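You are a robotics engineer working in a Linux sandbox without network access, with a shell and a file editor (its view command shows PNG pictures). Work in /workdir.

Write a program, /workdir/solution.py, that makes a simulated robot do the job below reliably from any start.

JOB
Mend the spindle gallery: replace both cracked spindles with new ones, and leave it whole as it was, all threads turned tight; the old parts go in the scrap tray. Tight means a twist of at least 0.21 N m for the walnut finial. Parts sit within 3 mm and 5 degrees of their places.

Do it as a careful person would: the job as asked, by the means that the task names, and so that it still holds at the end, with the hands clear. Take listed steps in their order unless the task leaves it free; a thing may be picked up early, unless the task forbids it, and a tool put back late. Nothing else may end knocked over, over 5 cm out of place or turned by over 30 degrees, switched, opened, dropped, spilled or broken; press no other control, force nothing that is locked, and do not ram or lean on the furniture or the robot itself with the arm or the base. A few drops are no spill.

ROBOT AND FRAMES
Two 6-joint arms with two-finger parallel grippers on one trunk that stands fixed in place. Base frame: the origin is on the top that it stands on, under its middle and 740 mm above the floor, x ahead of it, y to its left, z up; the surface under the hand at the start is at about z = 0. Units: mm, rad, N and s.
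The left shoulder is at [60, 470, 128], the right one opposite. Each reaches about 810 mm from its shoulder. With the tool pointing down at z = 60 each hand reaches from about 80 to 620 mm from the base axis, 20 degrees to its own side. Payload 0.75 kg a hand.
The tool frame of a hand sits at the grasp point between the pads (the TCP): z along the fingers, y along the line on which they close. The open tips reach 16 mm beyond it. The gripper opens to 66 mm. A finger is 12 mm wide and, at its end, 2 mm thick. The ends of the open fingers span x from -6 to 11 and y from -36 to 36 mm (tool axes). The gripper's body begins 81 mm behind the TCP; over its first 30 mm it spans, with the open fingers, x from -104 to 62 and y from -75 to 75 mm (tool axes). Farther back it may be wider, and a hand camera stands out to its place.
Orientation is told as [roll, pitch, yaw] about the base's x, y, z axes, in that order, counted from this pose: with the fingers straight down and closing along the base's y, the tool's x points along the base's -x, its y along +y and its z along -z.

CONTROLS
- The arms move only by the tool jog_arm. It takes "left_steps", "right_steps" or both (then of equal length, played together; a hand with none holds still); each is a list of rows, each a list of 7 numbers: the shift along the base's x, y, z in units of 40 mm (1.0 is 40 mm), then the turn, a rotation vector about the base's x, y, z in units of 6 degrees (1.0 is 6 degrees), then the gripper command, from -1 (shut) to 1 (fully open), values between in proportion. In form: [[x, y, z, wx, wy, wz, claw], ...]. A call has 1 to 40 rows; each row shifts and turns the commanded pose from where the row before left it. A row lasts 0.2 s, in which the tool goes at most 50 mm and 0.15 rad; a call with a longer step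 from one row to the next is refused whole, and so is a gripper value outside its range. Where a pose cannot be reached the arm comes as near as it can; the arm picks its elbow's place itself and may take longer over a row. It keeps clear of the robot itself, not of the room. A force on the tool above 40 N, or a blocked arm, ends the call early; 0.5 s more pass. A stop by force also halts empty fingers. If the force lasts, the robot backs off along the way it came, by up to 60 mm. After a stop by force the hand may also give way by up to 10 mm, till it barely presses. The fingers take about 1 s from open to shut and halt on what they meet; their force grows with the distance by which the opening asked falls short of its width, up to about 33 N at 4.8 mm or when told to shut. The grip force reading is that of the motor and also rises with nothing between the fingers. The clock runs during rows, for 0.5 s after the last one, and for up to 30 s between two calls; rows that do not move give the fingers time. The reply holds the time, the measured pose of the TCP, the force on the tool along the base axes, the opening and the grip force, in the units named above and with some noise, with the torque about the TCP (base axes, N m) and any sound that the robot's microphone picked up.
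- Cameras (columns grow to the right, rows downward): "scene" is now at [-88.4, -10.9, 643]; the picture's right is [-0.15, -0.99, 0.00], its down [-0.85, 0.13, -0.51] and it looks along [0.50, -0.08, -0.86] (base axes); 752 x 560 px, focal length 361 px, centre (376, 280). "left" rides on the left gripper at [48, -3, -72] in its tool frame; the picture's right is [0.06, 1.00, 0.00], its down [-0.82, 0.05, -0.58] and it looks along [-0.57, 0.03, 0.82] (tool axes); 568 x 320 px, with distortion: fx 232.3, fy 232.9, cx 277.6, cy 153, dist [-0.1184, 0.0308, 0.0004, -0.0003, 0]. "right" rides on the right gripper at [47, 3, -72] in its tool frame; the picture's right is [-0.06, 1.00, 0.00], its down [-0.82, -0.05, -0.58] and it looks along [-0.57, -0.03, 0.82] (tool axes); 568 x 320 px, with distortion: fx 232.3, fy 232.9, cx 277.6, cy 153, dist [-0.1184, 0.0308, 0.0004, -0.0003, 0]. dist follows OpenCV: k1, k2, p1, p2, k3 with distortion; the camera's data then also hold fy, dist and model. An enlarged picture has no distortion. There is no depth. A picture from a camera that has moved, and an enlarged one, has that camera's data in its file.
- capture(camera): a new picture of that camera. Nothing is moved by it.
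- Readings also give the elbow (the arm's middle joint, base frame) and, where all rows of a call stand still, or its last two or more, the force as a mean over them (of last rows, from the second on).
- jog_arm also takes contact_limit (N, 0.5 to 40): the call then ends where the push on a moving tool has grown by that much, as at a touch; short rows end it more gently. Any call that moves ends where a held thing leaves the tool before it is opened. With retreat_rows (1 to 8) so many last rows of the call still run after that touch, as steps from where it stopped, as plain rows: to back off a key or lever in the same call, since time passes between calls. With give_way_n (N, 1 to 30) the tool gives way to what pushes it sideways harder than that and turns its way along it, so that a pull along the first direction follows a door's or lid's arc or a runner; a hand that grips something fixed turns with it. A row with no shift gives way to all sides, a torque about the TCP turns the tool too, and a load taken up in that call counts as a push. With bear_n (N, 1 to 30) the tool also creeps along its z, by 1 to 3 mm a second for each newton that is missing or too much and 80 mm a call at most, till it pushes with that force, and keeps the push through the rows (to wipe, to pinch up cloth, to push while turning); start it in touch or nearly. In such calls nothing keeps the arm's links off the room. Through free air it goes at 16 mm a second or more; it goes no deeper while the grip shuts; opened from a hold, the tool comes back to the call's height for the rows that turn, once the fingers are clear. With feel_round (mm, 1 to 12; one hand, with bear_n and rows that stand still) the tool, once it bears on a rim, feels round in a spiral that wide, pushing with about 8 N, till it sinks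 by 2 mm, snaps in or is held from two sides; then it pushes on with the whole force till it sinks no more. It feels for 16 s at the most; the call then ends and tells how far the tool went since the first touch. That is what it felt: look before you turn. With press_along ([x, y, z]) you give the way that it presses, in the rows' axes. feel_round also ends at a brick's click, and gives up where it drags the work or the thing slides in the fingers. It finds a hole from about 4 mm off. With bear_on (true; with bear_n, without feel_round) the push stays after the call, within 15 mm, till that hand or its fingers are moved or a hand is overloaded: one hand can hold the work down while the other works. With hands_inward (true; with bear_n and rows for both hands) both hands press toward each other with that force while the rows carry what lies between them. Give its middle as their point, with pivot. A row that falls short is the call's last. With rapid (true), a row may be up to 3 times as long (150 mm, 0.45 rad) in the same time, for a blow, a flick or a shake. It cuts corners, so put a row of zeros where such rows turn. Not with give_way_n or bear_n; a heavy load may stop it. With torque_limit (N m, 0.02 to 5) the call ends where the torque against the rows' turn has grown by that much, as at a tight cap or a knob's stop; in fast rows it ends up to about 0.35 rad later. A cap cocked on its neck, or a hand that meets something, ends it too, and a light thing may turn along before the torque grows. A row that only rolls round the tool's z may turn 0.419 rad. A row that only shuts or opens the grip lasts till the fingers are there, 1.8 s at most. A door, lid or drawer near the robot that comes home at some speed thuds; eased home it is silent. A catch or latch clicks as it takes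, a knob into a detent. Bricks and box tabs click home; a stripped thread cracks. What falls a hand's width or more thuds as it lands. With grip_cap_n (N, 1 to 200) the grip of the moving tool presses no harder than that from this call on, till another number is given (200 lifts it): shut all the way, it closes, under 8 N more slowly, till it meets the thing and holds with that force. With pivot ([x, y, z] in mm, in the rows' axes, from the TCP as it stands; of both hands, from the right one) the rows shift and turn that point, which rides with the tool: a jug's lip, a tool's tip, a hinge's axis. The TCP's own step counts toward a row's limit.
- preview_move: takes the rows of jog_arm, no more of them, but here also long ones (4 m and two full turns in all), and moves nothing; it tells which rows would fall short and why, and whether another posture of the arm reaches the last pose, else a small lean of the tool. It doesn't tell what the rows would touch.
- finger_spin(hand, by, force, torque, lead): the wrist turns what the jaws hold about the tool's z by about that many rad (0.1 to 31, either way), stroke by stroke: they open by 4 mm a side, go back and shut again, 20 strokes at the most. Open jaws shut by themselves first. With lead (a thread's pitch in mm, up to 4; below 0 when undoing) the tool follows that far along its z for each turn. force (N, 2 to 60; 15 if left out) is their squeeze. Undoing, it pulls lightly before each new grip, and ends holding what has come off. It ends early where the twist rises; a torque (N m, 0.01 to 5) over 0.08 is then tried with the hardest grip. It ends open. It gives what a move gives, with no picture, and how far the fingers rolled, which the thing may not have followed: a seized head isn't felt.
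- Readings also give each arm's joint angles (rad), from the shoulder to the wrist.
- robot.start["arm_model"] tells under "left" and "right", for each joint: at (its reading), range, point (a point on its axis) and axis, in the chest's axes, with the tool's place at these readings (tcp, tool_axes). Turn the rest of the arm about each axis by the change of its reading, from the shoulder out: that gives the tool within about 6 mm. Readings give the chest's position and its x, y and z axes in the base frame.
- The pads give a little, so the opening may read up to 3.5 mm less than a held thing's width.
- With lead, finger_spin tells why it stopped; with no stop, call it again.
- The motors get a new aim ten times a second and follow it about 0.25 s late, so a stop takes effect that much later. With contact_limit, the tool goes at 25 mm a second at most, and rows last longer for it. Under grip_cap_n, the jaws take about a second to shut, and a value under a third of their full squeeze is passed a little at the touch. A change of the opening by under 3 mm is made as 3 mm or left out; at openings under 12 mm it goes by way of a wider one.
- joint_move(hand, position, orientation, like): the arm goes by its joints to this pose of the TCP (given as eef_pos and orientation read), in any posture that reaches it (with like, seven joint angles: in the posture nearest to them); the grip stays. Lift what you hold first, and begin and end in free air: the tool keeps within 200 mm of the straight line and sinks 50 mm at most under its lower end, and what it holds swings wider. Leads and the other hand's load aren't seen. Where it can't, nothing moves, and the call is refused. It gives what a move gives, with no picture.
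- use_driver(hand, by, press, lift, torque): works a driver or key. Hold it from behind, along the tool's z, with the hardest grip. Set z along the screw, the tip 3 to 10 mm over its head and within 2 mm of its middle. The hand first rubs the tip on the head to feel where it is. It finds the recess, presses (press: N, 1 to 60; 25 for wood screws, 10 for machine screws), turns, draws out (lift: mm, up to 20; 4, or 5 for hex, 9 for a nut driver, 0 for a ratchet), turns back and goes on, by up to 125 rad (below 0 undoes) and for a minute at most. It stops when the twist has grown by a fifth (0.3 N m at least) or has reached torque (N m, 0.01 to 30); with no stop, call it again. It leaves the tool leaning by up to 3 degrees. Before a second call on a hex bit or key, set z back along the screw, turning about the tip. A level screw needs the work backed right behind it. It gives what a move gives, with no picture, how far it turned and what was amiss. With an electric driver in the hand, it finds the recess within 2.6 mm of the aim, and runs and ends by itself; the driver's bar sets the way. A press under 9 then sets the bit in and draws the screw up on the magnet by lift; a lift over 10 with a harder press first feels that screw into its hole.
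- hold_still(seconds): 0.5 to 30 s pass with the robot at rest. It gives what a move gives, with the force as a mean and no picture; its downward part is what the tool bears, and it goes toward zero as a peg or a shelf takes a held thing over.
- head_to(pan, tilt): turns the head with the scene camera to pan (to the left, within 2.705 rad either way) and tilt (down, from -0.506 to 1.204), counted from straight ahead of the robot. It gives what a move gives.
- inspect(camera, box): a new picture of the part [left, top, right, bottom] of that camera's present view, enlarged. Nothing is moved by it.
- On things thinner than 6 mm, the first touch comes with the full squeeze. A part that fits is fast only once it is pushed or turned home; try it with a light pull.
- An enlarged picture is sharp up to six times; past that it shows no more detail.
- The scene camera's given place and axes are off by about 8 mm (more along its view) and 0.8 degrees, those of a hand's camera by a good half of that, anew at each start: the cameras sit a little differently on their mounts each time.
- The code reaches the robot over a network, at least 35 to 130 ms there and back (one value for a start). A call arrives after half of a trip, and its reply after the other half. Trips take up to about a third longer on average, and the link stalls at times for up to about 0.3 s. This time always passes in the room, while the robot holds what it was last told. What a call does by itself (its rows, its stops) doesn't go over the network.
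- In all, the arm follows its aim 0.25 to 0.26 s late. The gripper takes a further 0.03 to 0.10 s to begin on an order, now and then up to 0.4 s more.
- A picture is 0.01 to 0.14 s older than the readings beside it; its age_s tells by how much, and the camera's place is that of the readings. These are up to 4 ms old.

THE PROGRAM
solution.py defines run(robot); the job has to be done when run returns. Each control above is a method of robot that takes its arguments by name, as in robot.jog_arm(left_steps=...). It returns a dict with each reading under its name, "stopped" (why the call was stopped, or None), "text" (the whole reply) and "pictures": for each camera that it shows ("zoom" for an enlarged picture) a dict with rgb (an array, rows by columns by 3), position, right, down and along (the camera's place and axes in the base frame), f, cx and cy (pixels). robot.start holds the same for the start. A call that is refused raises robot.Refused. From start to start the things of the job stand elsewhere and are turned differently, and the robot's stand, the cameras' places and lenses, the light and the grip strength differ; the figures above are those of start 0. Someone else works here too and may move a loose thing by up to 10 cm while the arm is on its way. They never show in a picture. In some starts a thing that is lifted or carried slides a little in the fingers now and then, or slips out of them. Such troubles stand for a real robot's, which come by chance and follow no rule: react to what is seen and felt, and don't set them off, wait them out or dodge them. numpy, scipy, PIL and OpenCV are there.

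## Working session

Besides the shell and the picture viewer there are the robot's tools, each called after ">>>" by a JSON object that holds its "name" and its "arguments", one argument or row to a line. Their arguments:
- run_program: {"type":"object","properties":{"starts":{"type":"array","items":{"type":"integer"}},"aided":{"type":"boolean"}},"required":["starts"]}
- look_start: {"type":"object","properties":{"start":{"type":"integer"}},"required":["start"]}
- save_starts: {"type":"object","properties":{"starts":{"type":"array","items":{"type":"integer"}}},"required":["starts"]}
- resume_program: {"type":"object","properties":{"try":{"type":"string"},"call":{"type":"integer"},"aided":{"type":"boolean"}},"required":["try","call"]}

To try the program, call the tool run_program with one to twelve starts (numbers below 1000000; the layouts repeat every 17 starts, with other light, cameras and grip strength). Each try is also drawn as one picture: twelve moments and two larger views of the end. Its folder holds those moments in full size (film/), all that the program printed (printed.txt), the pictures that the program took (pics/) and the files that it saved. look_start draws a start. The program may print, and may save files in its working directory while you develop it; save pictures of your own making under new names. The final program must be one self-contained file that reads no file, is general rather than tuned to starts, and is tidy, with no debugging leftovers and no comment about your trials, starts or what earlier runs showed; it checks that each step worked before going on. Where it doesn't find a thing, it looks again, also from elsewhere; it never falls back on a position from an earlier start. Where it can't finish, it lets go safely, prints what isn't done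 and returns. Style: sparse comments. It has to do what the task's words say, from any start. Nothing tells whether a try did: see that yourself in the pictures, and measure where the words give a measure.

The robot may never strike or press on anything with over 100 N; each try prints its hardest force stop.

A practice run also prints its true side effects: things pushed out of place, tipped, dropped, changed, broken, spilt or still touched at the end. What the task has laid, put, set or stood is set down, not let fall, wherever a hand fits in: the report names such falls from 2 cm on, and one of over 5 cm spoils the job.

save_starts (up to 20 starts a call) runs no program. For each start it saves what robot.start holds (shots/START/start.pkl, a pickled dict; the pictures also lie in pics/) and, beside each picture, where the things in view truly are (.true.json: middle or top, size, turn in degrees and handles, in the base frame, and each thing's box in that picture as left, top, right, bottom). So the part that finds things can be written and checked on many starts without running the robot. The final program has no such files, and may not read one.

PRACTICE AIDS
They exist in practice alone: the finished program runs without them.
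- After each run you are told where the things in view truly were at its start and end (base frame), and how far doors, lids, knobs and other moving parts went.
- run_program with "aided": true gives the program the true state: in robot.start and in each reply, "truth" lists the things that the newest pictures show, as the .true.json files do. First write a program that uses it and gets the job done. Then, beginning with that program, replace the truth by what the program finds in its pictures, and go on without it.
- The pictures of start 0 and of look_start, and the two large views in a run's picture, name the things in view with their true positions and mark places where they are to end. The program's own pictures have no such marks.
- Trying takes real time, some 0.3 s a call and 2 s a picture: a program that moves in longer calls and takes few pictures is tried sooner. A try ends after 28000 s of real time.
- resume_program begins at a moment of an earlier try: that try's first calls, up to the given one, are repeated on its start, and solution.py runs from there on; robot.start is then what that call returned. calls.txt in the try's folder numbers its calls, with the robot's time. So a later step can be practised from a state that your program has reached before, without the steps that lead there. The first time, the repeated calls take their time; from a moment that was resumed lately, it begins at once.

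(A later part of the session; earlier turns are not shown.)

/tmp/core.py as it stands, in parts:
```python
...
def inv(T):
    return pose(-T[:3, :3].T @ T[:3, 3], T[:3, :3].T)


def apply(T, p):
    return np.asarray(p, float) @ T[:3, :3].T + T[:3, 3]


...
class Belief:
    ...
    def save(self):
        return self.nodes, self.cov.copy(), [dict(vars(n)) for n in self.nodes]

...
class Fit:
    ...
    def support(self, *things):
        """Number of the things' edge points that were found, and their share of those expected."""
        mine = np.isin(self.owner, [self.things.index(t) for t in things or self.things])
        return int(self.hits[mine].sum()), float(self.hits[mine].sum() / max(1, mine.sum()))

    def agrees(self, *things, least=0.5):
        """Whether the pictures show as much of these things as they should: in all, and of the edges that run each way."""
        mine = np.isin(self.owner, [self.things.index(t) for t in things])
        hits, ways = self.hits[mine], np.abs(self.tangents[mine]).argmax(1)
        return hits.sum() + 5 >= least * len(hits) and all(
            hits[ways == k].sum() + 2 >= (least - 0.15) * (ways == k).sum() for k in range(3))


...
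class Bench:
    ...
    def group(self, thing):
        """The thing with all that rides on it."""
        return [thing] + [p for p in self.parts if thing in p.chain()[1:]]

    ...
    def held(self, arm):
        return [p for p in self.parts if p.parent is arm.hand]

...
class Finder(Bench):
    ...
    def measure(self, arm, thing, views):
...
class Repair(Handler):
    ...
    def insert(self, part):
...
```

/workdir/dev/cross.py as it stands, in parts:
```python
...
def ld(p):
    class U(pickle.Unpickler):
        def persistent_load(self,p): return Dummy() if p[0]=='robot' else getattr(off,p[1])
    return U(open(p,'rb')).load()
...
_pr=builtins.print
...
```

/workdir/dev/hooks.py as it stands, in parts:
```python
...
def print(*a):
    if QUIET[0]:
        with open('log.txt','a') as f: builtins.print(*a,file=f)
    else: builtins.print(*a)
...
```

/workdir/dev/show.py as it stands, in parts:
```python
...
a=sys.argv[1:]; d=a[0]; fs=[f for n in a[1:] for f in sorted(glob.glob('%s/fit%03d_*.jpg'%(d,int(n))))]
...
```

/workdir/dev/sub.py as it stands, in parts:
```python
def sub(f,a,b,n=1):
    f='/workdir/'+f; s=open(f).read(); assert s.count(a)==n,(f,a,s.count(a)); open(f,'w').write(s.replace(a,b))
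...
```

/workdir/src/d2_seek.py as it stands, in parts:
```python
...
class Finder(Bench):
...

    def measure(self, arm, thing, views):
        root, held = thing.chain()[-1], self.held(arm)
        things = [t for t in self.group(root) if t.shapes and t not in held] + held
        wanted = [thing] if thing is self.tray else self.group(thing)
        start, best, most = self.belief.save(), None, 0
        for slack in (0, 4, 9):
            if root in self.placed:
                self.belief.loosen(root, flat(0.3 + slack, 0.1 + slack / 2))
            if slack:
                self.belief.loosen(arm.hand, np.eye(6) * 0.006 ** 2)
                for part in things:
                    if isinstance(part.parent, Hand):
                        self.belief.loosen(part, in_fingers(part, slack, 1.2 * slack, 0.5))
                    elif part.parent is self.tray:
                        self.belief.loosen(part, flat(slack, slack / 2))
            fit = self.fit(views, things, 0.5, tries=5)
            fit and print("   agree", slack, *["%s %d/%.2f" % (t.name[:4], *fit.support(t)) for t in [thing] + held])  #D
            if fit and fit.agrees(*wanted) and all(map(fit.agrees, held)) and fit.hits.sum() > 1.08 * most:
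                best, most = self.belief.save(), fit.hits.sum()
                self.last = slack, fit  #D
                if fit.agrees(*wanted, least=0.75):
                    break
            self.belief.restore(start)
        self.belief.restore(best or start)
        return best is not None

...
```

```bash
cd /workdir && cat src/d_find.py src/a2_parts.py; cat dev/hooks.py; cat dev/cross.py; cat dev/mkres.sh
```

```text
# ---------------------------------------------------------------- the bench

class Bench:
    """What stands where, kept up to date by the cameras; and the arms' ways between those things."""

    def __init__(self, robot):
        self.robot, self.belief = robot, Belief()
        self.arms = self.left, self.right = [Arm(robot, side, self.belief) for side in ("left", "right")]
        self.head = Node("head")
        self.eye = Node("scene camera", parent=self.head)
        self.belief.loosen(self.eye, spread(9, 0.9, 0.9))
        self.stand = Node("stand", shapes=STAND)
        self.base = Node("gallery", shapes=BASE)
        self.rail = Node("handrail", pose(UP * RAIL_SEAT), RAIL, self.base)
        self.finial = Node("finial", pose(UP * RAIL_TOP), FINIAL, self.base, "walnut")
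        self.spindles = {x: Node("spindle", pose((x, 0, BASE_TOP - TENON)), SPINDLE, self.base) for x in SLOTS}
        self.holder, self.tray = Node("holder", shapes=HOLDER), Node("scrap tray", shapes=TRAY, colour="red")
        self.leaflet = Node("leaflet", shapes=LEAFLET, colour="pale")
        self.parts = [self.rail, self.finial, *self.spindles.values()]
        self.placed, self.strays = [self.stand], []
        self.chosen, self.shunned = [], []
        self.badly_held = self.misfit = None

    def group(self, thing):
        """The thing with all that rides on it."""
        return [thing] + [p for p in self.parts if thing in p.chain()[1:]]

    def things(self):
        known = self.placed + [arm.hand for arm in self.arms]
        return self.placed + [p for p in self.parts if p.chain()[-1] in known and p not in self.placed]

    def forget(self, thing):
        self.placed, self.strays = ([t for t in things if t is not thing] for things in (self.placed, self.strays))

    def other(self, arm):
        return self.left if arm is self.right else self.right

    def held(self, arm):
        return [p for p in self.parts if p.parent is arm.hand]

    # ------------------------------------------------------------ seeing

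    def view(self, arm=None, around=None, pic=None):
        """A picture from this hand's camera, or else the scene camera; enlarged around some points."""
        name, camera = (arm.side, arm.camera) if arm else ("scene", self.eye)
        if around is not None:
            whole = arm.whole if arm else self.whole
            uv = whole.project(around)
            low, high = np.clip(uv.min(0), 0, whole.size), np.clip(uv.max(0), 0, whole.size)
            half = whole.size / 2 * np.clip(((high - low) / whole.size).max(), 1 / 6, 1)
            centre = np.clip((low + high) / 2, half, whole.size - half)
            box = [int(v) for v in np.r_[centre - half, centre + half].round()]
            pic = self.robot.inspect(camera=name, box=box)["pictures"]["zoom"]
            nominal = arm.read @ arm.lens if arm else self.head.T
            camera = Node("zoom", inv(nominal) @ camera_pose(pic), parent=camera)
        elif pic is None:
            pic = self.robot.capture(camera=name)["pictures"][name]
        view = View(pic, camera)
        if around is None and not arm:
            self.head.T, self.whole = camera_pose(pic), view
        for other in self.arms:
            if other is not arm:
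                for P in other.parts():
                    view.cover_hull(P)
        for side in (1, -1) if arm else ():
            near, far = (view.project(apply(arm.hand.T, finger_corners(arm.width, side, n))) for n in (38, 60))
            out = unit(view.project(apply(arm.hand.T, [0, 60 * side, -10])) - view.project(apply(arm.hand.T, [0, 0, -10])))
            down = unit(far[4] - near[3])
            view.cover(np.vstack([near[0] + 3000 * out + 600 * down, near[:4], far[4], far[4] + 3000 * down]))
        return view

    def fit(self, views, things, least=0.6, tries=1):
        """Fit the things to the views; undo it, and give None, unless that share of their edges is found.

        A search over many pixels can end on the wrong edges, so the best of several tries is kept.
        """
        start = self.belief.save()
        best, state, most = None, start, 20
        for _ in range(tries):
            self.belief.restore(start)
            fit = Fit(self.belief, views, things, [t for t in self.things() if t is not self.stand])
            count, share = fit.support()
            if count >= most and share >= least:
                best, state, most = fit, self.belief.save(), count
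            if fit.width < 8 or share > 0.85:
                break
        self.belief.restore(state)
        return best

    def find_fingers(self, arm, pic):
        """Measure where the hand's camera sits, from the fingertips in its picture."""
        arm.whole = View(pic, arm.camera)
        tips = Node("fingers", None, [Wire(finger_corners(arm.width, side)) for side in (1, -1)], arm.hand)
        return self.fit([arm.whole], [tips], 0.8)

    def best_fit(self, thing, views, poses, cov, least=0.6):
        """Try a loose thing in each of these poses, and keep the one that the views bear out best, if any."""
        start, old = self.belief.save(), thing.T
        best, best_score = None, 0.0
        for T in poses:
            for _ in range(2):  # again from the place found, so that a poor guess does not bend the camera's pose
                thing.T = T
                self.belief.reset(thing, hinged(cov, -T[:3, :3] @ middle(thing)) if thing in self.parts else cov)
                fit = self.fit(views, self.group(thing), least)
                if not fit:
                    break
                found, uv, T = self.belief.save(), views[0].project(thing.at), thing.T
                self.belief.restore(start)
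                T = pose(views[0].on_plane(uv, T[2, 3])[0], T[:3, :3])
            if fit:
                count, share = fit.support()
                whole = sum(len(Outline(view, self.group(thing)).P) for view in views)
                print("     guess", thing.name, thing.at, "%d %.2f %d" % (count, share, whole))  #D
                if count > 0.4 * whole and 2 * count - count / share > best_score:
                    best, best_score = found, 2 * count - count / share
                if count > 0.85 * whole and thing not in self.parts:
                    break
        self.belief.restore(start)
        thing.T = old
        if best:
            self.belief.restore(best)
        return best is not None

    # ------------------------------------------------------------ moving

    def clearance(self, arm, q, width=None, ignore=(), other_arm=None):
        """Least distance of the arm, and of what it holds, from the bench and the things."""
        held = [top for part in self.held(arm) for top in self.group(part)]
        T = arm.forward(q + arm.error) @ inv(arm.hand.T)
        *parts, upper = [apply(T @ p.world, surface(p)) for p in held if p not in ignore] + arm.parts(q, width)
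        P = np.vstack(parts + [upper])
        gap = P[:, 2].min() + (10 if ignore else 0)
        if other_arm is not None:
            gap = min(gap, cdist(P, other_arm).min() - 10)
        for thing in self.things():
            if thing not in held and thing not in ignore:
                close = np.linalg.norm(P - thing.at, axis=1) < radius(thing) + min(gap, 60)
                near = P[:-len(upper)] if thing is self.stand else P[close]
                gap = min(gap, thing.distance(near).min(initial=np.inf))
        return min(gap, 60.0)

    def choose(self, arm, options, tool, width, ignore, rise=25.0, enough=10.0):
        """The first option whose tool pose is well within reach, has room and has not failed; else the next best."""
        best, best_score = None, 0.0
        for option in options:
            T = tool(*option)
            q = arm.solve(T)
            spare = 0.0 if q is None or abs(q[5]) > 2.8 else min(arm.spare(T), arm.spare(shifted(T, UP * rise)))
            room = self.clearance(arm, q, width, ignore) if spare > max(4, 24 * best_score) else 0.0
            failed = any(np.linalg.norm(T[:3, 3] - S[:3, 3]) < 12 and np.trace(T[:3, :3].T @ S[:3, :3]) > 2.85
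                         for S in self.shunned)
            score = min(room / enough, spare / 24, 1.0) * (0.5 if failed else 1.0)
            if room > 1 and score > best_score:
                best, best_score = option, score
            if best_score == 1:
                break
        if best is None:
            raise OutOfReach(f"the {arm.side} hand has no room or no reach there")
        self.chosen.append(tool(*best))
        return best

    def above(self, arm, T, height):
        """T raised by this height, leaning as much as the reach needs."""
        out = heading(arm.azimuth(T[:3, 3]))
        foot = ([(T @ part.T)[:3, 3] for part in self.held(arm)] + [T[:3, 3]])[0]
        for lean in np.arange(0, 40, 3) * DEG:
            for axis in (np.cross(out, UP), out, -out):
                high = shifted(about(foot, axis * lean) @ T, UP * height)
                if arm.spare(high) > 8:
                    return high
        raise OutOfReach(f"the {arm.side} hand cannot get above {T[:3, 3].round()}")

    def lift(self, arm, height):
        steps = [shifted(arm.hand.T, UP * min(height, 28))]
        if height > 28:
            try:
                steps.append(self.above(arm, arm.hand.T, height))
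            except OutOfReach:
                steps.append(shifted(arm.hand.T, UP * height))
        arm.move(*steps, step=3.0 if height < 50 else 6.0, learn=False)

    def route_gap(self, arm, route):
        """By how much a route through these joint readings keeps the wanted distance, or fails to."""
        path = np.vstack([np.linspace(a, b, int((np.abs(b - a) / [0.03, 0.03, 0.04, 0.08, 0.08, 0.12]).max()) + 2)
                          for a, b in zip(route, route[1:])])
        far = [np.abs(path - q) @ [400, 400, 300, 100, 150, 50] for q in (route[0], route[-1])]
        other = np.vstack(self.other(arm).parts())
        ends = [self.clearance(arm, q, other_arm=other) for q in (route[0], route[-1])]
        wanted = np.minimum(30, np.minimum(*(e - 2 + 0.15 * d for e, d in zip(ends, far))))
        worst = np.inf
        for i in RANDOM.permutation(len(path)):
            worst = min(worst, self.clearance(arm, path[i], other_arm=other) - wanted[i])
            if worst < -15:
                break
        return worst

    def travel(self, arm, T):
        """Take the hand to a pose in free air, over whatever is in the way."""
        goal = arm.solve(T)
        if goal is None:
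            raise OutOfReach(f"the {arm.side} hand cannot reach {T[:3, 3].round()}")
        best, best_gap = None, -np.inf
        for n in range(60):
            route = [arm.q, goal]
            if n:
                rise = 0.12 * n if n < 4 else RANDOM.uniform(0.05, 0.6)
                vias = [q + [0, -rise, 0.45 * rise, 0, 0, 0] + (n >= 4) * RANDOM.normal(0, 0.12, 6) for q in route]
                for via, end in zip(vias, route):
                    backward = max(0.0, min(-BACKWARD_LIMIT, end[1]) - via[1])
                    via[[1, 2, 5]] = via[1] + backward, via[2] - backward, end[5]
                if min(arm.margin(q) for q in vias) < min(0, arm.margin(arm.q)):
                    continue
                route = [arm.q, *vias, goal]
            gap = self.route_gap(arm, route)
            if gap > best_gap:
                best, best_gap = route, gap
            if gap >= 0:
                break
        if best_gap < -15:
            raise OutOfReach(f"the {arm.side} hand has no free way to {T[:3, 3].round()}")
        stopped = arm.swing(*best[1:])
        if stopped:
            raise (OutOfReach if "reach" in stopped else Trouble)(f"the {arm.side} arm was stopped on its way: {stopped}")
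        arm.anchor()

    def park(self, *arms):
        for arm in arms:
            side = np.sign(arm.shoulder[1])
            T = tool_pose([320, 430 * side, 320], -0.2 * side)
            if np.linalg.norm(arm.hand.at - T[:3, 3]) > 30:
                self.travel(arm, T)


# ---------------------------------------------------------------- the parts (mm)

SLOTS = (-126.0, -84.0, -42.0, 42.0, 84.0, 126.0)
BASE_TOP, RAIL_SEAT, RAIL_TOP, STUD_TOP, HOLDER_TOP = 30.0, 126.0, 144.0, 154.0, 22.0
TENON, SPINDLE_LENGTH = 10.0, 116.0
HOLDER_SLOTS = [(x, y) for x in (-69.0, -23.0, 23.0, 69.0) for y in (-25.0, 25.0)]

BASE = [Box((0, 0, 19), (300, 44, 22), False), Box((-112, 0, 4), (28, 96, 8), False),
        Box((112, 0, 4), (28, 96, 8), False), Box((0, 0, 78), (21, 21, 96), False),
        Turned([(4, RAIL_SEAT), (4, STUD_TOP - 2), (3, STUD_TOP)])] + [Hole(5.5, (x, 0, BASE_TOP)) for x in SLOTS]
RAIL = [Box((0, 0, 9), (300, 32, 18)), Hole(4.5, (0, 0, 18)), Hole(4.5, (0, 0, 0), -1)]
RAIL += [Hole(5.5, (x, 0, 0), -1) for x in SLOTS]
HALF_SPINDLE = [(3.6, 0), (5, 1.6), (5, 10), (9, 10.01), (9, 19), (6.5, 22.5), (8.2, 26), (6.6, 30.5), (9.5, 48)]
SPINDLE = [Turned(HALF_SPINDLE + [(r, SPINDLE_LENGTH - z) for r, z in HALF_SPINDLE[::-1]])]
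FINIAL = [Turned([(12, 0), (12, 3.5), (16.5, 8.5), (16.5, 22.5), (12.3, 30), (5, 33.5)])]
HOLDER = [Box((0, 0, 11), (184, 96, 22), False)] + [Hole(5.5, (x, y, HOLDER_TOP)) for x, y in HOLDER_SLOTS]
TRAY = [Wire([(x, -85, 30), (x, 85, 30)]) for x in (-65, 65)] + [Wire([(-55, y, 30), (55, y, 30)]) for y in (-95, 95)]
TRAY += [Bulk((x, 0, 15), (5, 190, 30)) for x in (-62.5, 62.5)] + [Bulk((0, y, 15), (130, 5, 30)) for y in (-92.5, 92.5)]
LEAFLET_FACE = [(-210, -91, 0), (210, -91, 0), (210, 57, 265), (-210, 57, 265)]
LEAFLET = [Wire(LEAFLET_FACE + LEAFLET_FACE[:1])]
LEAFLET += [Bulk((0, 2.5 + 7.4 * k, 13.25 * (k + 1)), (420, 187 - 14.8 * k, 26.5 * (k + 1))) for k in range(10)]
STAND = [Turned([(58, 0), (58, 50), (36, 80)]), Turned([(36, 0), (36, 660)])]
STAND += [Turned([(r, 0), (r, top)], (60, y, 0)) for y in (-470, 470) for r, top in ((135, 15), (90, 170))]


def rectangle(length, width, z):
    return [(-length / 2, -width / 2, z), (length / 2, -width / 2, z), (length / 2, width / 2, z), (-length / 2, width / 2, z)]


def surface(part):
    """Points on a part, in its own frame."""
    return part.shapes[0].points()


def middle(part):
    return UP * {"handrail": 9.0, "spindle": 58.0, "finial": 16.5}[part.name]


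def rolled(part, angle):
    """A part's own frame, rolled about the x axis through its middle."""
    return about(middle(part), [angle, 0, 0])


def on_bench(part, T):
    """T shifted so that the part's middle lies over the origin and its lowest point at z = 0."""
    return shifted(T, -apply(T, middle(part)) * [1, 1, 0] - UP * apply(T, surface(part))[:, 2].min())


def radius(thing):
    """A sphere of this size about the thing's origin holds it."""
    return {"spindle": 120, "finial": 40, "leaflet": 360}.get(thing.name, 180)


def finger_corners(width, side, length=25.0):
    """Outline of a fingertip as its own hand's camera sees it, in the tool frame."""
    y = width / 2 - 0.05
    return np.array([(8.05 + 0.2 * length, y + 1.55 + 0.457 * length, 16 - length), (8.05, y + 1.55, 16), (8.05, y, 16),
                     (-2.05, y, 16), (-2.05 - 0.358 * length, y + 0.1 * length, 16 - length)]) * [1, side, 1]


def frustum(near, far, count):
    """Points that fill the space between two rectangles, each given as x0, x1, y0, y1, z."""
    a, b, c = grid(*(np.linspace(0, 1, n) for n in count)).T
    x0, x1, y0, y1, z = (np.outer(1 - c, near) + np.outer(c, far)).T
    return np.c_[x0 + a * (x1 - x0), y0 + b * (y1 - y0), z]


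@functools.lru_cache(None)
def hand_parts(width):
    """Point clouds in the tool frame: two fingertips, their roots, the body, the camera and the wrist."""
    y = width / 2
    tip, knuckle, root = (-6, 9, y, y + 2, 16), (-16, 16, y, y + 20, -22), (-34, 28, y, y + 42, -81)
    parts = [frustum(a, b, (4, 2, 6)) * [1, s, 1] for a, b in ((tip, knuckle), (knuckle, root)) for s in (1, -1)]
    return parts + [frustum((-104, 62, -75, 75, -81), (-104, 62, -75, 75, -130), (9, 8, 4)),
                    frustum((35, 70, -24, 24, -58), (35, 85, -24, 24, -110), (3, 3, 2)),
                    frustum((-45, 45, -45, 45, -130), (-45, 45, -45, 45, -240), (3, 3, 4))]


# ---- development hooks
import pickle, time
np.set_printoptions(precision=2, suppress=True, linewidth=220)
import builtins, os, traceback
QUIET=[os.getcwd().find('/workdir/dev')<0]
def say(*a): builtins.print(*a); print(*a) if QUIET[0] else None
def print(*a):
    if QUIET[0]:
        with open('log.txt','a') as f: builtins.print(*a,file=f)
    else: builtins.print(*a)
_N=[0]; _T0=time.process_time()
def _draw(view,things,blockers):
    im=view.rgb.copy(); im[view.blind]=im[view.blind]*0.7+np.array([0,0,60]); sc=1.5 if im.shape[1]<700 else 1.14
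    im=cv2.resize(im,None,fx=sc,fy=sc,interpolation=cv2.INTER_CUBIC)
    o=Outline(view,things,blockers,5); uv=view.project(o.placed(o.P)); r,c=o.search(uv,1.0)
    for p,a,b in zip(uv,r,c):
        cv2.circle(im,tuple((((p+.5)*sc-.5)*16).round().astype(int)),12,(0,255,0) if abs(a)<1.2 and b>.25 else (255,0,255),-1,cv2.LINE_AA,4)
    return im
_init=Fit.__init__
def _fit(self,belief,views,things,blockers=()):
    _init(self,belief,views,things,blockers); _N[0]+=1
    names=sorted({t.name for t in things})
    print('  fit',_N[0],[v.camera.chain()[v.camera.name=='zoom'].name[:5]+'z'*(v.camera.name=='zoom') for v in views],' '.join('%s %d/%.2f'%(n[:7],*self.support(*[t for t in things if t.name==n])) for n in names),'z %.1f'%self.surprise)
    for k,v in enumerate(views):
        im=_draw(v,things,blockers); cv2.putText(im,'%d'%_N[0],(5,22),0,.8,(255,255,0),2); cv2.imwrite('fit%03d_%d.jpg'%(_N[0],k),im[...,::-1])
Fit.__init__=_fit
def _short(r,side):
    return '%s F%s M%s w%.1f g%.0f t%.0f'%(np.array(r[side+'_eef_pos']),np.array(r[side+'_force']),np.array(r[side+'_torque']),r[side+'_width'],r[side+'_finger_force'],r['t'])
class Spy:
    def __init__(self,robot): self._r=robot; self.start=robot.start; self.Refused=robot.Refused; self.n=0; self.truth=robot.start.get('truth')
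    def __getattr__(self,name):
        f=getattr(self._r,name)
        def g(**k):
            r=f(**k); self.n+=1
            if r.get('truth'): self.truth=r['truth']
            opts={a:b for a,b in k.items() if not a.endswith('steps')}
            if name not in('capture','inspect') and ((opts and name!='joint_move') or r['stopped'] or 'out of reach' in r['text'] or 'sound' in r['text'] or 'heard' in r['text']):
                side=k.get('hand') or ('left' if 'left_steps' in k else 'right')
                print(' #%d'%self.n,name,opts,_short(r,side),'|',r['stopped'],'|',[l for l in r['text'].split('\n') if not l.startswith(('stop','left_','right_','t:','chest','head pan','left joints','right joints'))])
            return r
        return g
def truth(robot,*names):
    for t in robot.truth or []:
        if 'centre' in t and any(n in t['name'] for n in names): print('    TRUE',t['name'],t['centre'],t['yaw'],t['tilt'])
def show(n):
    T=n.world; print('    est ',n.name,T[:3,3],'yaw %.1f tilt %.1f'%(yaw_of(T)/DEG,tilt_of(T)/DEG))
import io
class _P(pickle.Pickler):
    def persistent_id(self,o):
        if isinstance(o,Spy): return ('robot',)
        if isinstance(o,type) and globals().get(o.__name__) is o and o.__module__==Spy.__module__: return ('class',o.__name__)
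def _vget(v): return dict(pic=dict(rgb=cv2.imencode('.jpg',v.rgb,[cv2.IMWRITE_JPEG_QUALITY,97,cv2.IMWRITE_JPEG_SAMPLING_FACTOR,cv2.IMWRITE_JPEG_SAMPLING_FACTOR_444])[1],f=v.f[0],fy=v.f[1],cx=v.c[0]+.5,cy=v.c[1]+.5,dist=v.dist),camera=v.camera,blind=np.packbits(v.blind))
def _vset(v,d):
    if 'pic' not in d: return vars(v).update(d)
    v.__init__(dict(d['pic'],rgb=cv2.imdecode(d['pic']['rgb'],1)),d['camera']); v.blind=np.unpackbits(d['blind'])[:v.blind.size].reshape(v.blind.shape)>0
View.__getstate__=_vget; View.__setstate__=_vset
def checkpoint(b,name):
    with open('ck_%s.pkl'%name,'wb') as f: _P(f).dump((b,b.robot.n,_N[0]))
    print('CHECKPOINT',name,'call',b.robot.n)
def resume(robot,path):
    class U(pickle.Unpickler):
        def persistent_load(self,p): return robot if p[0]=='robot' else globals()[p[1]]
    b,robot.n,_N[0]=U(open('/workdir/runs/'+path,'rb')).load(); return b
VERBOSE=[False]
_play=Arm.play
def play(self,path,*a,**k):
    r=_play(self,path,*a,**k)
    if VERBOSE[0]:
        print('      play n%d dq'%len(path),((self.q-path[-1])*1e3).round(1),'dx',(self.forward(self.q)[:3,3]-self.forward(path[-1])[:3,3]).round(1),'bias',(self.bias*1e3).round(1),'fr',self.friction.round(2))
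    return r
Arm.play=play
def staged(b,*stages):
    try:
        for s in stages: s(b)
    except Exception as e:
        checkpoint(b,'crash'); print(traceback.format_exc()); say('FAILED',b.robot.n,repr(e),[l.split()[-1] for l in traceback.format_exc().split('\n') if ', in ' in l][1:])

Hole.facing=1
_resume=resume
def resume(robot,path):
    b=_resume(robot,path)
    if not hasattr(b,'strays'):
        b.strays=[]; b.cracked=getattr(b,"cracked",0) or []; b.home=shifted(b.base.T,-getattr(b,'carried',0)); b.in_doubt=b.done=False; b.tight=getattr(b,'tight',False)
        b.rail.shapes=list(RAIL); b.stud_arm=max(b.arms,key=lambda a:b.upright_reach(a,b.base.at))
        for x,s in list(b.spindles.items()):
            if s in b.spares: b.spindles[x]=b.cracked[[k for k in b.spindles if b.spindles[k] in b.spares+b.cracked].index(x)]
    return b
_resume2=resume
def resume(robot,path):
    b=_resume2(robot,path); b.stand.shapes=list(STAND)
    if not hasattr(b,'first'): b.first=b.plain; b.news=None
    return b
Node.colour='oak'
_resume3=resume
def resume(robot,path):
    b=_resume3(robot,path); b.finial.colour,b.tray.colour,b.leaflet.colour='walnut','red','pale'
    for s in b.cracked: s.colour='weathered'
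    return b
_resume4=resume
def resume(robot,path):
    b=_resume4(robot,path)
    if not hasattr(b,'chosen'): b.chosen,b.shunned=[],[]
    return b
Bench.badly_held=None
_measure=Finder.measure
def measure(self,arm,thing,views):
    if QUIET[0]:
        keep={k:getattr(self,k) for k in('first','plain','news','bare','whole')}; wh=[a.whole for a in self.arms]
        for k in keep: setattr(self,k,None)
        for a in self.arms: a.whole=None
        with open('look_%03d.pkl'%(_N[0]+1),'wb') as f: _P(f).dump((self,arm,thing,views))
        vars(self).update(keep)
        for a,w in zip(self.arms,wh): a.whole=w
    return _measure(self,arm,thing,views)
Finder.measure=measure
Bench.misfit=None
Repair.calibrated=True
from off import *
import glob,sys
def ld(p):
    class U(pickle.Unpickler):
        def persistent_load(self,p): return Dummy() if p[0]=='robot' else getattr(off,p[1])
    return U(open(p,'rb')).load()
import off
Fit.__init__=off._init; off.print=lambda *a:None
_pr=builtins.print
def print(*a): pass
if __name__=='__main__':
  for d in sys.argv[1:]:
    for p in sorted(glob.glob('/workdir/runs/%s/look_*.pkl'%d)):
        b,arm,thing,views=ld(p)
        if not (thing is b.rail or b.rail in b.held(arm)): continue
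        if int(p[-7:-4])>110: continue
        before=b.rail.at
        fit=b.measure(arm,thing,views)
        if not fit: _pr(d,p[-7:-4],'none'); continue
        mine=fit.owner==fit.things.index(b.rail); cr=mine&(np.abs(fit.tangents[:,0])<0.8)
        _pr(d[4:],p[-7:-4],thing.name,'held' if b.held(arm) else '    ',len(views),'all %d/%d cross %d/%d'%(fit.hits[mine].sum(),mine.sum(),fit.hits[cr].sum(),cr.sum()),'moved %.1f'%np.linalg.norm(b.rail.at-before))
#!/bin/bash
sed "s#@@#$1#" /workdir/dev/res.py > /tmp/res.py && cd /workdir && python3 dev/mk.py dev/hooks.py /tmp/res.py
```

```bash
cd /workdir && cp -r src src_v9 && cat dev/off.py | head -30; cat dev/mk.py; cat dev/all.py; cat dev/res.py; cat dev/sub.py; ls runs/067_start4042 | head -150 | tr '\n' ' '
```

```text
"""offline: from off import *; b=load('032_start0/ck_crash.pkl')"""
import sys; sys.path.insert(0,'/workdir/dev')
from lib import source
exec(source()+open('/workdir/dev/hooks.py').read())
class Dummy: n=0
def load(p): return resume(Dummy(),p)
import sys
sys.path.insert(0,'/workdir/dev')
from lib import source
src=source()
if len(sys.argv)==1: src=''.join(l for l in src.splitlines(True) if not l.rstrip().endswith('#D'))
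open('/workdir/solution.py','w').write(src+''.join(open(f).read() for f in sys.argv[1:]))

_say=say
def say(*a):
    if a[0] in('TROUBLE','GIVING UP','FAILED','LOST'): builtins.print(' '.join(str(x) for x in a)[:110])
    print(*a)
def run(robot):
    robot=Spy(robot); b=Repair(robot)
    staged(b,Repair.work)
_say=say
def say(*a):
    if a[0] in('TROUBLE','GIVING UP','FAILED','LOST'): builtins.print(' '.join(str(x) for x in a)[:110])
    print(*a)
def run(robot):
    robot=Spy(robot); b=resume(robot,'@@')
    staged(b,Repair.work)
def sub(f,a,b,n=1):
    f='/workdir/'+f; s=open(f).read(); assert s.count(a)==n,(f,a,s.count(a)); open(f,'w').write(s.replace(a,b))
G,P,V,A,D,S,E,J=['src/%s.py'%n for n in ['a_geom','a2_parts','b_vision','c_arm','d_find','d2_seek','e_hand','f_job']]
calls.txt ck_000_take_stock.pkl ck_005_survey.pkl ck_007_calibrate.pkl ck_014_unscrew.pkl ck_091_set_finial_aside.pkl ck_106_take_rail.pkl ck_116_put_aside.pkl ck_130_find_cracked.pkl ck_132_pull.pkl ck_143_pass_on.pkl ck_157_scrap.pkl ck_166_pull.pkl ck_176_pass_on.pkl ck_190_scrap.pkl ck_199_take_spare.pkl ck_212_insert.pkl ck_243_take_stock.pkl ck_254_pass_on.pkl ck_268_pass_on.pkl ck_280_take_stock.pkl ck_289_pass_on.pkl ck_308_take_stock.pkl ck_318_calibrate.pkl ck_321_pass_on.pkl ck_342_take_stock.pkl ck_352_take_stock.pkl ck_357_take_stock.pkl ck_362_take_stock.pkl ck_367_take_stock.pkl film film.png fit001_0.jpg fit002_0.jpg fit003_0.jpg fit004_0.jpg fit005_0.jpg fit006_0.jpg fit007_0.jpg fit008_0.jpg fit009_0.jpg fit010_0.jpg fit011_0.jpg fit012_0.jpg fit013_0.jpg fit014_0.jpg fit015_0.jpg fit016_0.jpg fit017_0.jpg fit018_0.jpg fit019_0.jpg fit020_0.jpg fit021_0.jpg fit022_0.jpg fit023_0.jpg fit024_0.jpg fit025_0.jpg fit026_0.jpg fit027_0.jpg fit028_0.jpg fit029_0.jpg fit030_0.jpg fit031_0.jpg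 fit032_0.jpg fit033_0.jpg fit034_0.jpg fit035_0.jpg fit036_0.jpg fit037_0.jpg fit038_0.jpg fit039_0.jpg fit040_0.jpg fit041_0.jpg fit041_1.jpg fit042_0.jpg fit043_0.jpg fit044_0.jpg fit045_0.jpg fit046_0.jpg fit047_0.jpg fit048_0.jpg fit049_0.jpg fit050_0.jpg fit051_0.jpg fit051_1.jpg fit052_0.jpg fit053_0.jpg fit054_0.jpg fit055_0.jpg fit056_0.jpg fit057_0.jpg fit058_0.jpg fit059_0.jpg fit060_0.jpg fit061_0.jpg fit062_0.jpg fit062_1.jpg fit062_2.jpg fit063_0.jpg fit063_1.jpg fit063_2.jpg fit064_0.jpg fit064_1.jpg fit064_2.jpg fit065_0.jpg fit065_1.jpg fit065_2.jpg fit066_0.jpg fit066_1.jpg fit066_2.jpg fit067_0.jpg fit067_1.jpg fit067_2.jpg fit068_0.jpg fit069_0.jpg fit070_0.jpg fit071_0.jpg fit072_0.jpg fit073_0.jpg fit074_0.jpg fit075_0.jpg fit076_0.jpg fit077_0.jpg fit078_0.jpg fit079_0.jpg fit080_0.jpg fit081_0.jpg fit082_0.jpg fit083_0.jpg fit084_0.jpg fit085_0.jpg fit086_0.jpg fit086_1.jpg fit087_0.jpg fit087_1.jpg fit088_0.jpg fit088_1.jpg fit089_0.jpg fit089_1.jpg fit090_0.jpg fit090_1.jpg fit091_0.jpg fit091_1.jpg fit092_0.jpg fit093_0.jpg fit093_1.jpg fit094_0.jpg fit094_1.jpg fit095_0.jpg fit096_0.jpg 
```

```bash
cd /workdir && grep -n "STEP\|TROUBLE\|agree\|lower\|home" runs/067_start4042/log.txt | sed -n 40,140p
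```

```text
134:   agree 0 spin 147/0.92
136:STEP scrap 157
139:   agree 0 scra 101/1.00 spin 192/0.93
141:   agree 0 scra 114/1.00 spin 197/0.95
144:   agree 0 spin 144/0.98
145:STEP pull 166
148:   agree 0 spin 52/0.71
150:   agree 0 spin 89/0.83
152:   agree 0 spin 112/0.88
154:STEP pass_on 176
158:   agree 0 spin 297/0.94 spin 297/0.94
160:   agree 0 spin 87/0.98
162:   agree 0 spin 118/0.96
164:   agree 0 spin 158/0.95
166:STEP scrap 190
169:   agree 0 scra 95/1.00 spin 198/0.96
171:   agree 0 scra 110/1.00 spin 201/0.97
174:   agree 0 spin 149/0.98
175:STEP take_spare 199
178:   agree 0 spin 56/0.77
180:   agree 0 spin 90/0.86
182:   agree 0 spin 105/0.83
184:STEP insert 212
187:   agree 0 gall 119/0.92 spin 58/0.68
189:   agree 0 gall 466/0.71 spin 131/0.52
191:   agree 0 gall 519/0.76 spin 133/0.53
193:   agree 0 gall 565/0.83 spin 177/0.70
194:   lower spindle 10.0 0 [-0.31  0.47 12.18] [2.58 2.03 4.63] tilt 1.3
196:   agree 0 gall 502/0.80 spin 158/0.59
197:   home spindle [ 2.35 -0.48  4.43] 1.0823616440590045
199:   agree 0 gall 436/0.74 spin 179/0.62
200:   home spindle [ 2.11 -1.09  4.58] 0.9584024531998218
202:   agree 0 gall 497/0.82 spin 171/0.57
203:   home spindle [ 1.4  -1.79  4.58] 1.0358132861084808
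205:TROUBLE 243 insert Trouble('the spindle does not go all the way down')
211:    self.push_home(arm, part, seat, over, watch)
213:  File "solution.py", line 2101, in push_home
217:STEP take_stock 243
251:   agree 0 spin 257/0.97 spin 257/0.97
252:STEP pass_on 254
256:   agree 0 spin 289/0.96 spin 289/0.96
258:   agree 0 spin 74/0.94
260:   agree 0 spin 101/0.88
262:   agree 0 spin 143/0.96
264:STEP pass_on 268
268:   agree 0 spin 385/0.93 spin 385/0.93
275:   agree 4 spin 20/0.59
281:   agree 9 spin 22/0.59
288:   agree 4 spin 46/0.72
290:   agree 0 spin 36/0.86
293:TROUBLE 280 pass_on Trouble('the fingers closed to 0 mm at the spindle')
308:STEP take_stock 280
317:   agree 0 spin 417/0.97 spin 417/0.97
318:STEP pass_on 289
322:   agree 0 spin 397/0.91 spin 397/0.91
329:   agree 4 spin 25/0.83
336:   agree 4 spin 43/0.86
343:   agree 4 spin 27/0.66
346:   agree 0 spin 23/0.52
352:   agree 4 spin 35/0.66
365:   agree 9 spin 23/0.66
368:TROUBLE 308 pass_on Trouble('the fingers closed to 0 mm at the spindle')
383:STEP take_stock 308
403:   agree 9 spin 398/0.97 spin 398/0.97
404:STEP calibrate 318
407:   agree 0 gall 183/0.93
408:STEP pass_on 321
412:   agree 0 spin 380/0.92 spin 380/0.92
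424:   agree 9 spin 27/0.55
431:   agree 4 spin 32/0.54
437:   agree 9 spin 23/0.64
449:   agree 9 spin 36/0.58
462:   agree 9 spin 33/0.79
470:   agree 4 spin 30/0.67
473:TROUBLE 342 pass_on Trouble('the fingers closed to 0 mm at the spindle')
488:STEP take_stock 342
516:TROUBLE 352 take_stock Trouble('the spindle is not where it was')
531:STEP take_stock 352
555:TROUBLE 357 take_stock Trouble('the spindle is not where it was')
570:STEP take_stock 357
594:TROUBLE 362 take_stock Trouble('the spindle is not where it was')
609:STEP take_stock 362
633:TROUBLE 367 take_stock Trouble('the spindle is not where it was')
648:STEP take_stock 367
672:TROUBLE 372 take_stock Trouble('the spindle is not where it was')
```

```bash
cd /workdir && cat > /tmp/e1.py <<'EOF'
import sys; sys.path.insert(0,'/workdir/dev')
from sub import *
sub(S,'''    def measure(self, arm, thing, views):
        root, held''','''    def measure(self, arm, thing, views):
        """Fit a thing and what the hand holds with more and more slack; keep the fit that finds most of both."""
        root, held''')
sub(S,'''        wanted = [thing] if thing is self.tray else self.group(thing)
''','''        wanted = [[thing] if thing is self.tray else self.group(thing)] + [[part] for part in held if part is not thing]
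''')
sub(S,'''                    if isinstance(part.parent, Hand):
''','''                    if part in held:
''')
sub(S,'''            if fit and fit.agrees(*wanted) and all(map(fit.agrees, held)) and fit.hits.sum() > 1.08 * most:
                best, most = self.belief.save(), fit.hits.sum()
                self.last = slack, fit  #D
                if fit.agrees(*wanted, least=0.75):
                    break
''','''            if fit and all(fit.agrees(*group) for group in wanted):
                found = np.prod([fit.support(*group)[0] + 5 for group in wanted])
                if found > 1.1 * most:
                    best, most = self.belief.save(), found
                    self.last = slack, fit  #D
                if all(fit.agrees(*group, least=0.75) for group in wanted):
                    break
''')
EOF
python3 /tmp/e1.py && cd dev && cat > t11.py <<'EOF'
from cross import *; from cross import _pr
import time
for d in sys.argv[1:]:
  for p in sorted(glob.glob('/workdir/runs/%s/look_*.pkl'%d)):
    b,arm,thing,views=ld(p)
    h=b.held(arm)
    if not(h and h[0] in b.spares and thing is b.base): continue
    before=inv(h[0].T)[:3,3]; t=time.time()
    ok=b.measure(arm,thing,views)
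    if not ok: _pr(d,p[-7:-4],'none'); continue
    s,fit=b.last
    _pr(d[4:],p[-7:-4],len(views),'slack',s,'gal %d/%.2f'%fit.support(*b.group(b.base)),'held %d/%.2f'%fit.support(h[0]),before,inv(h[0].T)[:3,3],'rel',apply(inv(b.base.world),h[0].at),'%.1fs'%(time.time()-t))
EOF
python3 t11.py 067_start4042 067_start4041 067_start4044 067_start4036
```

```text
start4042 061 1 slack 0 gal 213/0.83 held 71/0.85 [  2.57  -0.64 103.21] [  1.46  -0.51 100.99] rel [-39.86  -0.28 161.13] 0.2s
start4042 062 3 slack 4 gal 930/0.79 held 177/0.69 [  2.46  -0.8  103.55] [ 4.05 -1.95 98.9 ] rel [-41.43  -0.18  71.32] 11.5s
start4042 063 3 slack 4 gal 871/0.80 held 174/0.68 [  1.79  -0.72 104.22] [ 3.94 -2.02 98.99] rel [-38.76   2.52  37.5 ] 11.4s
start4042 064 3 slack 4 gal 901/0.85 held 196/0.77 [  1.76  -0.72 104.24] [ 3.53 -1.92 99.42] rel [-38.47   2.07  29.73] 6.7s
start4042 065 3 slack 4 gal 887/0.87 held 203/0.77 [  2.    -0.84 104.41] [ 2.76 -1.92 99.52] rel [-38.39   1.44  29.34] 6.6s
start4042 066 3 slack 4 gal 870/0.83 held 201/0.73 [  2.87  -1.19 104.49] [ 2.91 -1.82 99.25] rel [-38.28   0.73  29.48] 11.5s
start4042 067 3 slack 9 gal 900/0.84 held 209/0.70 [  3.6   -1.53 104.24] [  3.59  -1.97 101.89] rel [-39.1   -0.41  26.72] 11.6s
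start4041 092 1 slack 0 gal 241/0.84 held 62/0.65 [  1.75  -2.25 104.69] [  1.63  -1.63 105.74] rel [-46.52   2.72 163.52] 1.7s
start4041 093 3 slack 4 gal 1545/0.79 held 324/0.75 [  1.7   -1.64 105.61] [  0.79  -2.47 104.55] rel [-41.07   0.8   63.69] 8.2s
start4041 094 3 slack 4 gal 1454/0.81 held 290/0.68 [  1.75  -1.65 105.34] [  0.6   -1.04 106.06] rel [-40.79  -0.65  32.2 ] 14.3s
start4041 100 3 slack 0 gal 1410/0.81 held 306/0.71 [  0.61  -1.01 106.04] [  0.61  -1.02 106.04] rel [-42.49  -0.18  31.67] 7.8s
start4041 101 3 slack 0 gal 1342/0.80 held 294/0.71 [  0.61  -1.02 106.03] [  0.26  -1.28 106.3 ] rel [-41.44  -0.37  22.82] 8.0s
start4041 102 3 slack 4 gal 1365/0.83 held 312/0.74 [  0.36  -1.08 106.14] [ -0.3   -1.7  105.44] rel [-42.03   0.26  20.08] 8.2s
start4041 108 1 slack 0 gal 256/0.76 held 77/0.79 [  2.15  -0.98 104.6 ] [  0.53  -0.37 104.94] rel [ 82.72  -0.69 157.51] 0.4s
start4041 109 3 slack 4 gal 1393/0.80 held 324/0.74 [  0.67  -0.39 104.81] [ -0.59  -1.02 104.22] rel [84.83 -1.   64.24] 8.4s
start4041 115 3 slack 0 gal 1465/0.81 held 328/0.76 [ -0.57  -1.03 104.16] [ -0.57  -1.07 104.23] rel [84.3   0.63 32.29] 1.3s
start4041 116 3 slack 0 gal 1451/0.80 held 323/0.76 [ -0.56  -1.08 104.22] [ -0.52  -1.11 104.19] rel [83.92 -0.63 32.98] 1.1s
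start4041 117 3 slack 0 gal 1467/0.81 held 316/0.75 [ -0.53  -1.11 104.19] [ -0.5   -1.12 104.16] rel [83.89 -0.57 32.95] 1.0s
start4041 118 3 slack 0 gal 1513/0.82 held 308/0.74 [ -0.5   -1.12 104.16] [ -0.46  -1.19 104.45] rel [83.99 -0.21 25.04] 1.1s
start4041 119 3 slack 0 gal 1508/0.82 held 305/0.72 [ -0.47  -1.19 104.47] [ -0.75  -1.25 104.41] rel [83.95  0.19 20.05] 15.4s
start4044 071 1 slack 0 gal 167/0.76 held 73/0.77 [  1.25  -2.84 103.83] [  1.04  -2.59 104.53] rel [-82.67   2.84 160.14] 0.3s
start4044 072 3 slack 0 gal 1289/0.88 held 300/0.72 [  1.03  -2.6  104.58] [  1.36  -3.12 103.34] rel [-82.72  -1.76  68.75] 3.1s
start4044 073 3 slack 0 gal 1275/0.89 held 339/0.84 [  1.39  -3.14 103.32] [  1.36  -3.09 103.41] rel [-84.69  -0.99  32.07] 1.1s
start4044 074 3 slack 0 gal 1275/0.89 held 336/0.84 [  1.36  -3.1  103.4 ] [  1.36  -3.07 103.42] rel [-84.06   0.08  32.59] 0.9s
start4044 075 3 slack 0 gal 1282/0.87 held 302/0.78 [  1.35  -3.07 103.44] [  0.51  -3.19 103.58] rel [-84.31  -0.01  25.97] 0.9s
start4044 076 3 slack 0 gal 1241/0.87 held 300/0.77 [  0.51  -3.18 103.61] [  0.54  -3.11 103.85] rel [-83.82   0.07  20.13] 0.9s
start4044 081 1 slack 4 gal 157/0.86 held 73/0.81 [  1.09  -1.98 104.16] [  0.85  -2.01 102.14] rel [ 49.67   3.8  164.17] 1.4s
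start4044 082 3 slack 4 gal 1875/0.90 held 311/0.85 [  0.54  -1.23 103.63] [  0.89  -2.96 100.92] rel [48.62  2.93 73.15] 3.4s
start4044 084 3 slack 0 gal 1748/0.90 held 312/0.84 [  0.89  -2.99 100.89] [  0.91  -3.05 100.76] rel [46.52  1.44 35.8 ] 1.3s
start4044 085 3 slack 0 gal 1779/0.90 held 304/0.82 [  0.9   -3.04 100.77] [  0.9   -3.07 100.72] rel [47.63  2.47 38.41] 1.1s
start4044 086 3 slack 0 gal 1694/0.87 held 274/0.74 [  0.9   -3.07 100.72] [  0.89  -3.05 100.75] rel [45.07  1.27 37.1 ] 1.1s
start4044 087 3 slack 0 gal 1691/0.88 held 291/0.78 [  0.9   -3.06 100.73] [  0.51  -3.11 100.76] rel [46.09  2.65 32.76] 1.0s
start4044 088 3 slack 0 gal 1696/0.88 held 276/0.74 [  0.5   -3.08 100.79] [  0.5   -3.03 100.9 ] rel [44.25 -0.24 37.54] 1.1s
start4044 089 3 slack 0 gal 1645/0.86 held 275/0.73 [  0.5   -3.03 100.91] [  0.47  -3.03 100.9 ] rel [43.07 -0.85 37.62] 14.4s
start4044 090 3 slack 0 gal 1670/0.87 held 261/0.70 [  0.48  -3.03 100.9 ] [  0.48  -3.   100.92] rel [42.51 -0.54 35.86] 3.3s
start4044 091 3 slack 0 gal 1615/0.86 held 277/0.75 [  0.49  -3.   100.93] [  0.35  -3.22 100.86] rel [43.71 -0.43 30.62] 1.1s
start4044 092 3 slack 0 gal 1650/0.85 held 273/0.74 [  0.33  -3.2  100.9 ] [  0.37  -3.12 100.98] rel [43.64  0.51 38.11] 8.5s
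start4044 093 3 slack 4 gal 1705/0.89 held 290/0.79 [  0.37  -3.12 100.99] [  0.69  -2.88 100.93] rel [41.93 -0.68 36.05] 3.3s
start4044 094 3 slack 4 gal 1702/0.89 held 296/0.80 [  0.36  -3.08 101.03] [  0.56  -2.82 101.14] rel [43.08 -0.04 36.76] 3.4s
start4044 095 3 slack 0 gal 1663/0.88 held 287/0.79 [  0.36  -3.04 101.09] [  0.51  -2.97 101.12] rel [44.16  0.15 30.18] 1.1s
start4044 096 3 slack 0 gal 1644/0.86 held 275/0.75 [  0.51  -2.99 101.09] [  0.49  -3.   101.05] rel [41.84 -1.31 36.38] 15.5s
start4044 097 3 slack 0 gal 1675/0.88 held 271/0.73 [  0.49  -2.99 101.05] [  0.54  -2.98 101.04] rel [41.74 -1.03 35.56] 3.4s
start4044 098 3 slack 4 gal 1755/0.91 held 293/0.79 [  0.54  -2.98 101.03] [  0.62  -3.1  100.11] rel [42.65  0.17 37.46] 3.3s
start4044 099 3 slack 0 gal 1582/0.85 held 267/0.74 [  0.55  -2.96 101.04] [  0.44  -3.09 101.18] rel [42.15 -0.45 28.31] 15.4s
start4044 100 3 slack 0 gal 1639/0.86 held 273/0.73 [  0.43  -3.08 101.18] [  0.43  -3.09 101.15] rel [41.95 -0.72 35.75] 14.5s
start4044 101 3 slack 4 gal 1728/0.89 held 286/0.76 [  0.43  -3.08 101.15] [  0.51  -2.91 101.  ] rel [39.16  0.76 36.1 ] 3.4s
start4044 102 3 slack 4 gal 1706/0.87 held 279/0.75 [  0.44  -3.06 101.15] [  0.67  -3.23 100.79] rel [40.66  0.68 37.78] 5.2s
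start4044 103 3 slack 0 gal 1684/0.87 held 276/0.75 [  0.45  -3.05 101.17] [  0.54  -3.08 100.93] rel [41.19  1.53 32.49] 1.2s
start4044 104 3 slack 0 gal 1710/0.90 held 281/0.76 [  0.54  -3.07 100.94] [  0.53  -3.01 101.01] rel [39.94 -0.92 34.95] 1.3s
start4044 105 3 slack 0 gal 1668/0.87 held 280/0.75 [  0.54  -3.01 101.  ] [  0.55  -3.06 100.94] rel [41.06 -1.   36.76] 11.3s
start4044 106 3 slack 0 gal 1708/0.89 held 284/0.76 [  0.55  -3.06 100.95] [  0.57  -3.06 100.95] rel [39.63 -0.64 36.33] 1.1s
start4044 107 3 slack 0 gal 1586/0.86 held 268/0.74 [  0.57  -3.06 100.95] [  0.46  -3.25 101.01] rel [41.76 -0.48 26.13] 1.2s
start4044 108 3 slack 0 gal 1658/0.91 held 307/0.84 [  0.44  -3.23 101.06] [  1.02  -3.42 100.75] rel [42.37  0.04 23.21] 1.2s
start4044 109 3 slack 0 gal 1546/0.85 held 286/0.79 [  0.99  -3.37 100.72] [  0.49  -3.26 100.47] rel [41.82 -0.49 20.36] 1.5s
start4036 085 1 slack 0 gal 242/0.90 held 75/0.77 [ -0.01  -2.64 104.79] [  0.17  -2.37 105.45] rel [-43.6    0.11 158.53] 0.4s
start4036 086 3 slack 4 gal 1863/0.88 held 318/0.74 [  0.18  -2.4  105.35] [  1.    -1.75 105.41] rel [-42.49  -1.67  66.05] 3.1s
start4036 087 3 slack 4 gal 1685/0.88 held 317/0.76 [  0.14  -2.   106.09] [  1.09  -2.01 105.49] rel [-42.83   0.84  33.55] 2.9s
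start4036 088 3 slack 0 gal 1591/0.87 held 328/0.81 [  0.14  -1.96 106.19] [  0.85  -1.66 105.64] rel [-42.13   0.33  23.4 ] 1.1s
start4036 089 3 slack 0 gal 1578/0.87 held 278/0.78 [  0.84  -1.67 105.63] [  1.25  -1.67 105.63] rel [-41.83   0.41  19.81] 1.0s
start4036 093 1 slack 0 gal 267/0.81 held 75/0.79 [  0.38  -2.86 103.85] [  0.28  -2.41 104.46] rel [ 85.2   -1.52 160.82] 0.4s
start4036 094 3 slack 4 gal 1657/0.88 held 321/0.76 [  0.26  -2.37 104.51] [  1.24  -2.26 103.33] rel [84.2   1.75 66.41] 3.2s
start4036 095 3 slack 4 gal 1687/0.88 held 289/0.70 [  0.27  -2.38 104.47] [  1.17  -2.34 103.59] rel [83.01  1.02 33.13] 15.0s
start4036 096 3 slack 0 gal 1632/0.88 held 279/0.69 [  0.27  -2.38 104.48] [  1.23  -1.83 103.95] rel [84.33  0.32 24.95] 15.5s
start4036 097 3 slack 4 gal 1664/0.89 held 290/0.72 [  1.24  -1.82 103.94] [  1.21  -2.65 103.64] rel [84.41 -0.24 19.98] 5.0s
```

```bash
cd /workdir && cat dev/show.py; python3 - <<'EOF'
import cv2,numpy as np
ims=[cv2.imread('/workdir/runs/067_start4041/fit116_%d.jpg'%k) for k in range(3)]
print([i.shape for i in ims])
W=max(i.shape[1] for i in ims)
ims=[np.pad(i,((0,0),(0,W-i.shape[1]),(0,0))) for i in ims]
cv2.imwrite('/tmp/a.png',np.vstack(ims))
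EOF
```

```text
from lib import *
a=sys.argv[1:]; d=a[0]; fs=[f for n in a[1:] for f in sorted(glob.glob('%s/fit%03d_*.jpg'%(d,int(n))))]
ims=[np.array(Image.open(f)) for f in fs]; c=2 if len(ims)<=4 else 3
sheet([cv2.resize(i,None,fx=1500/c/i.shape[1],fy=1500/c/i.shape[1],interpolation=cv2.INTER_AREA) for i in ims],'/tmp/a.png',c)
[(480, 852, 3), (478, 852, 3), (638, 857, 3)]
```

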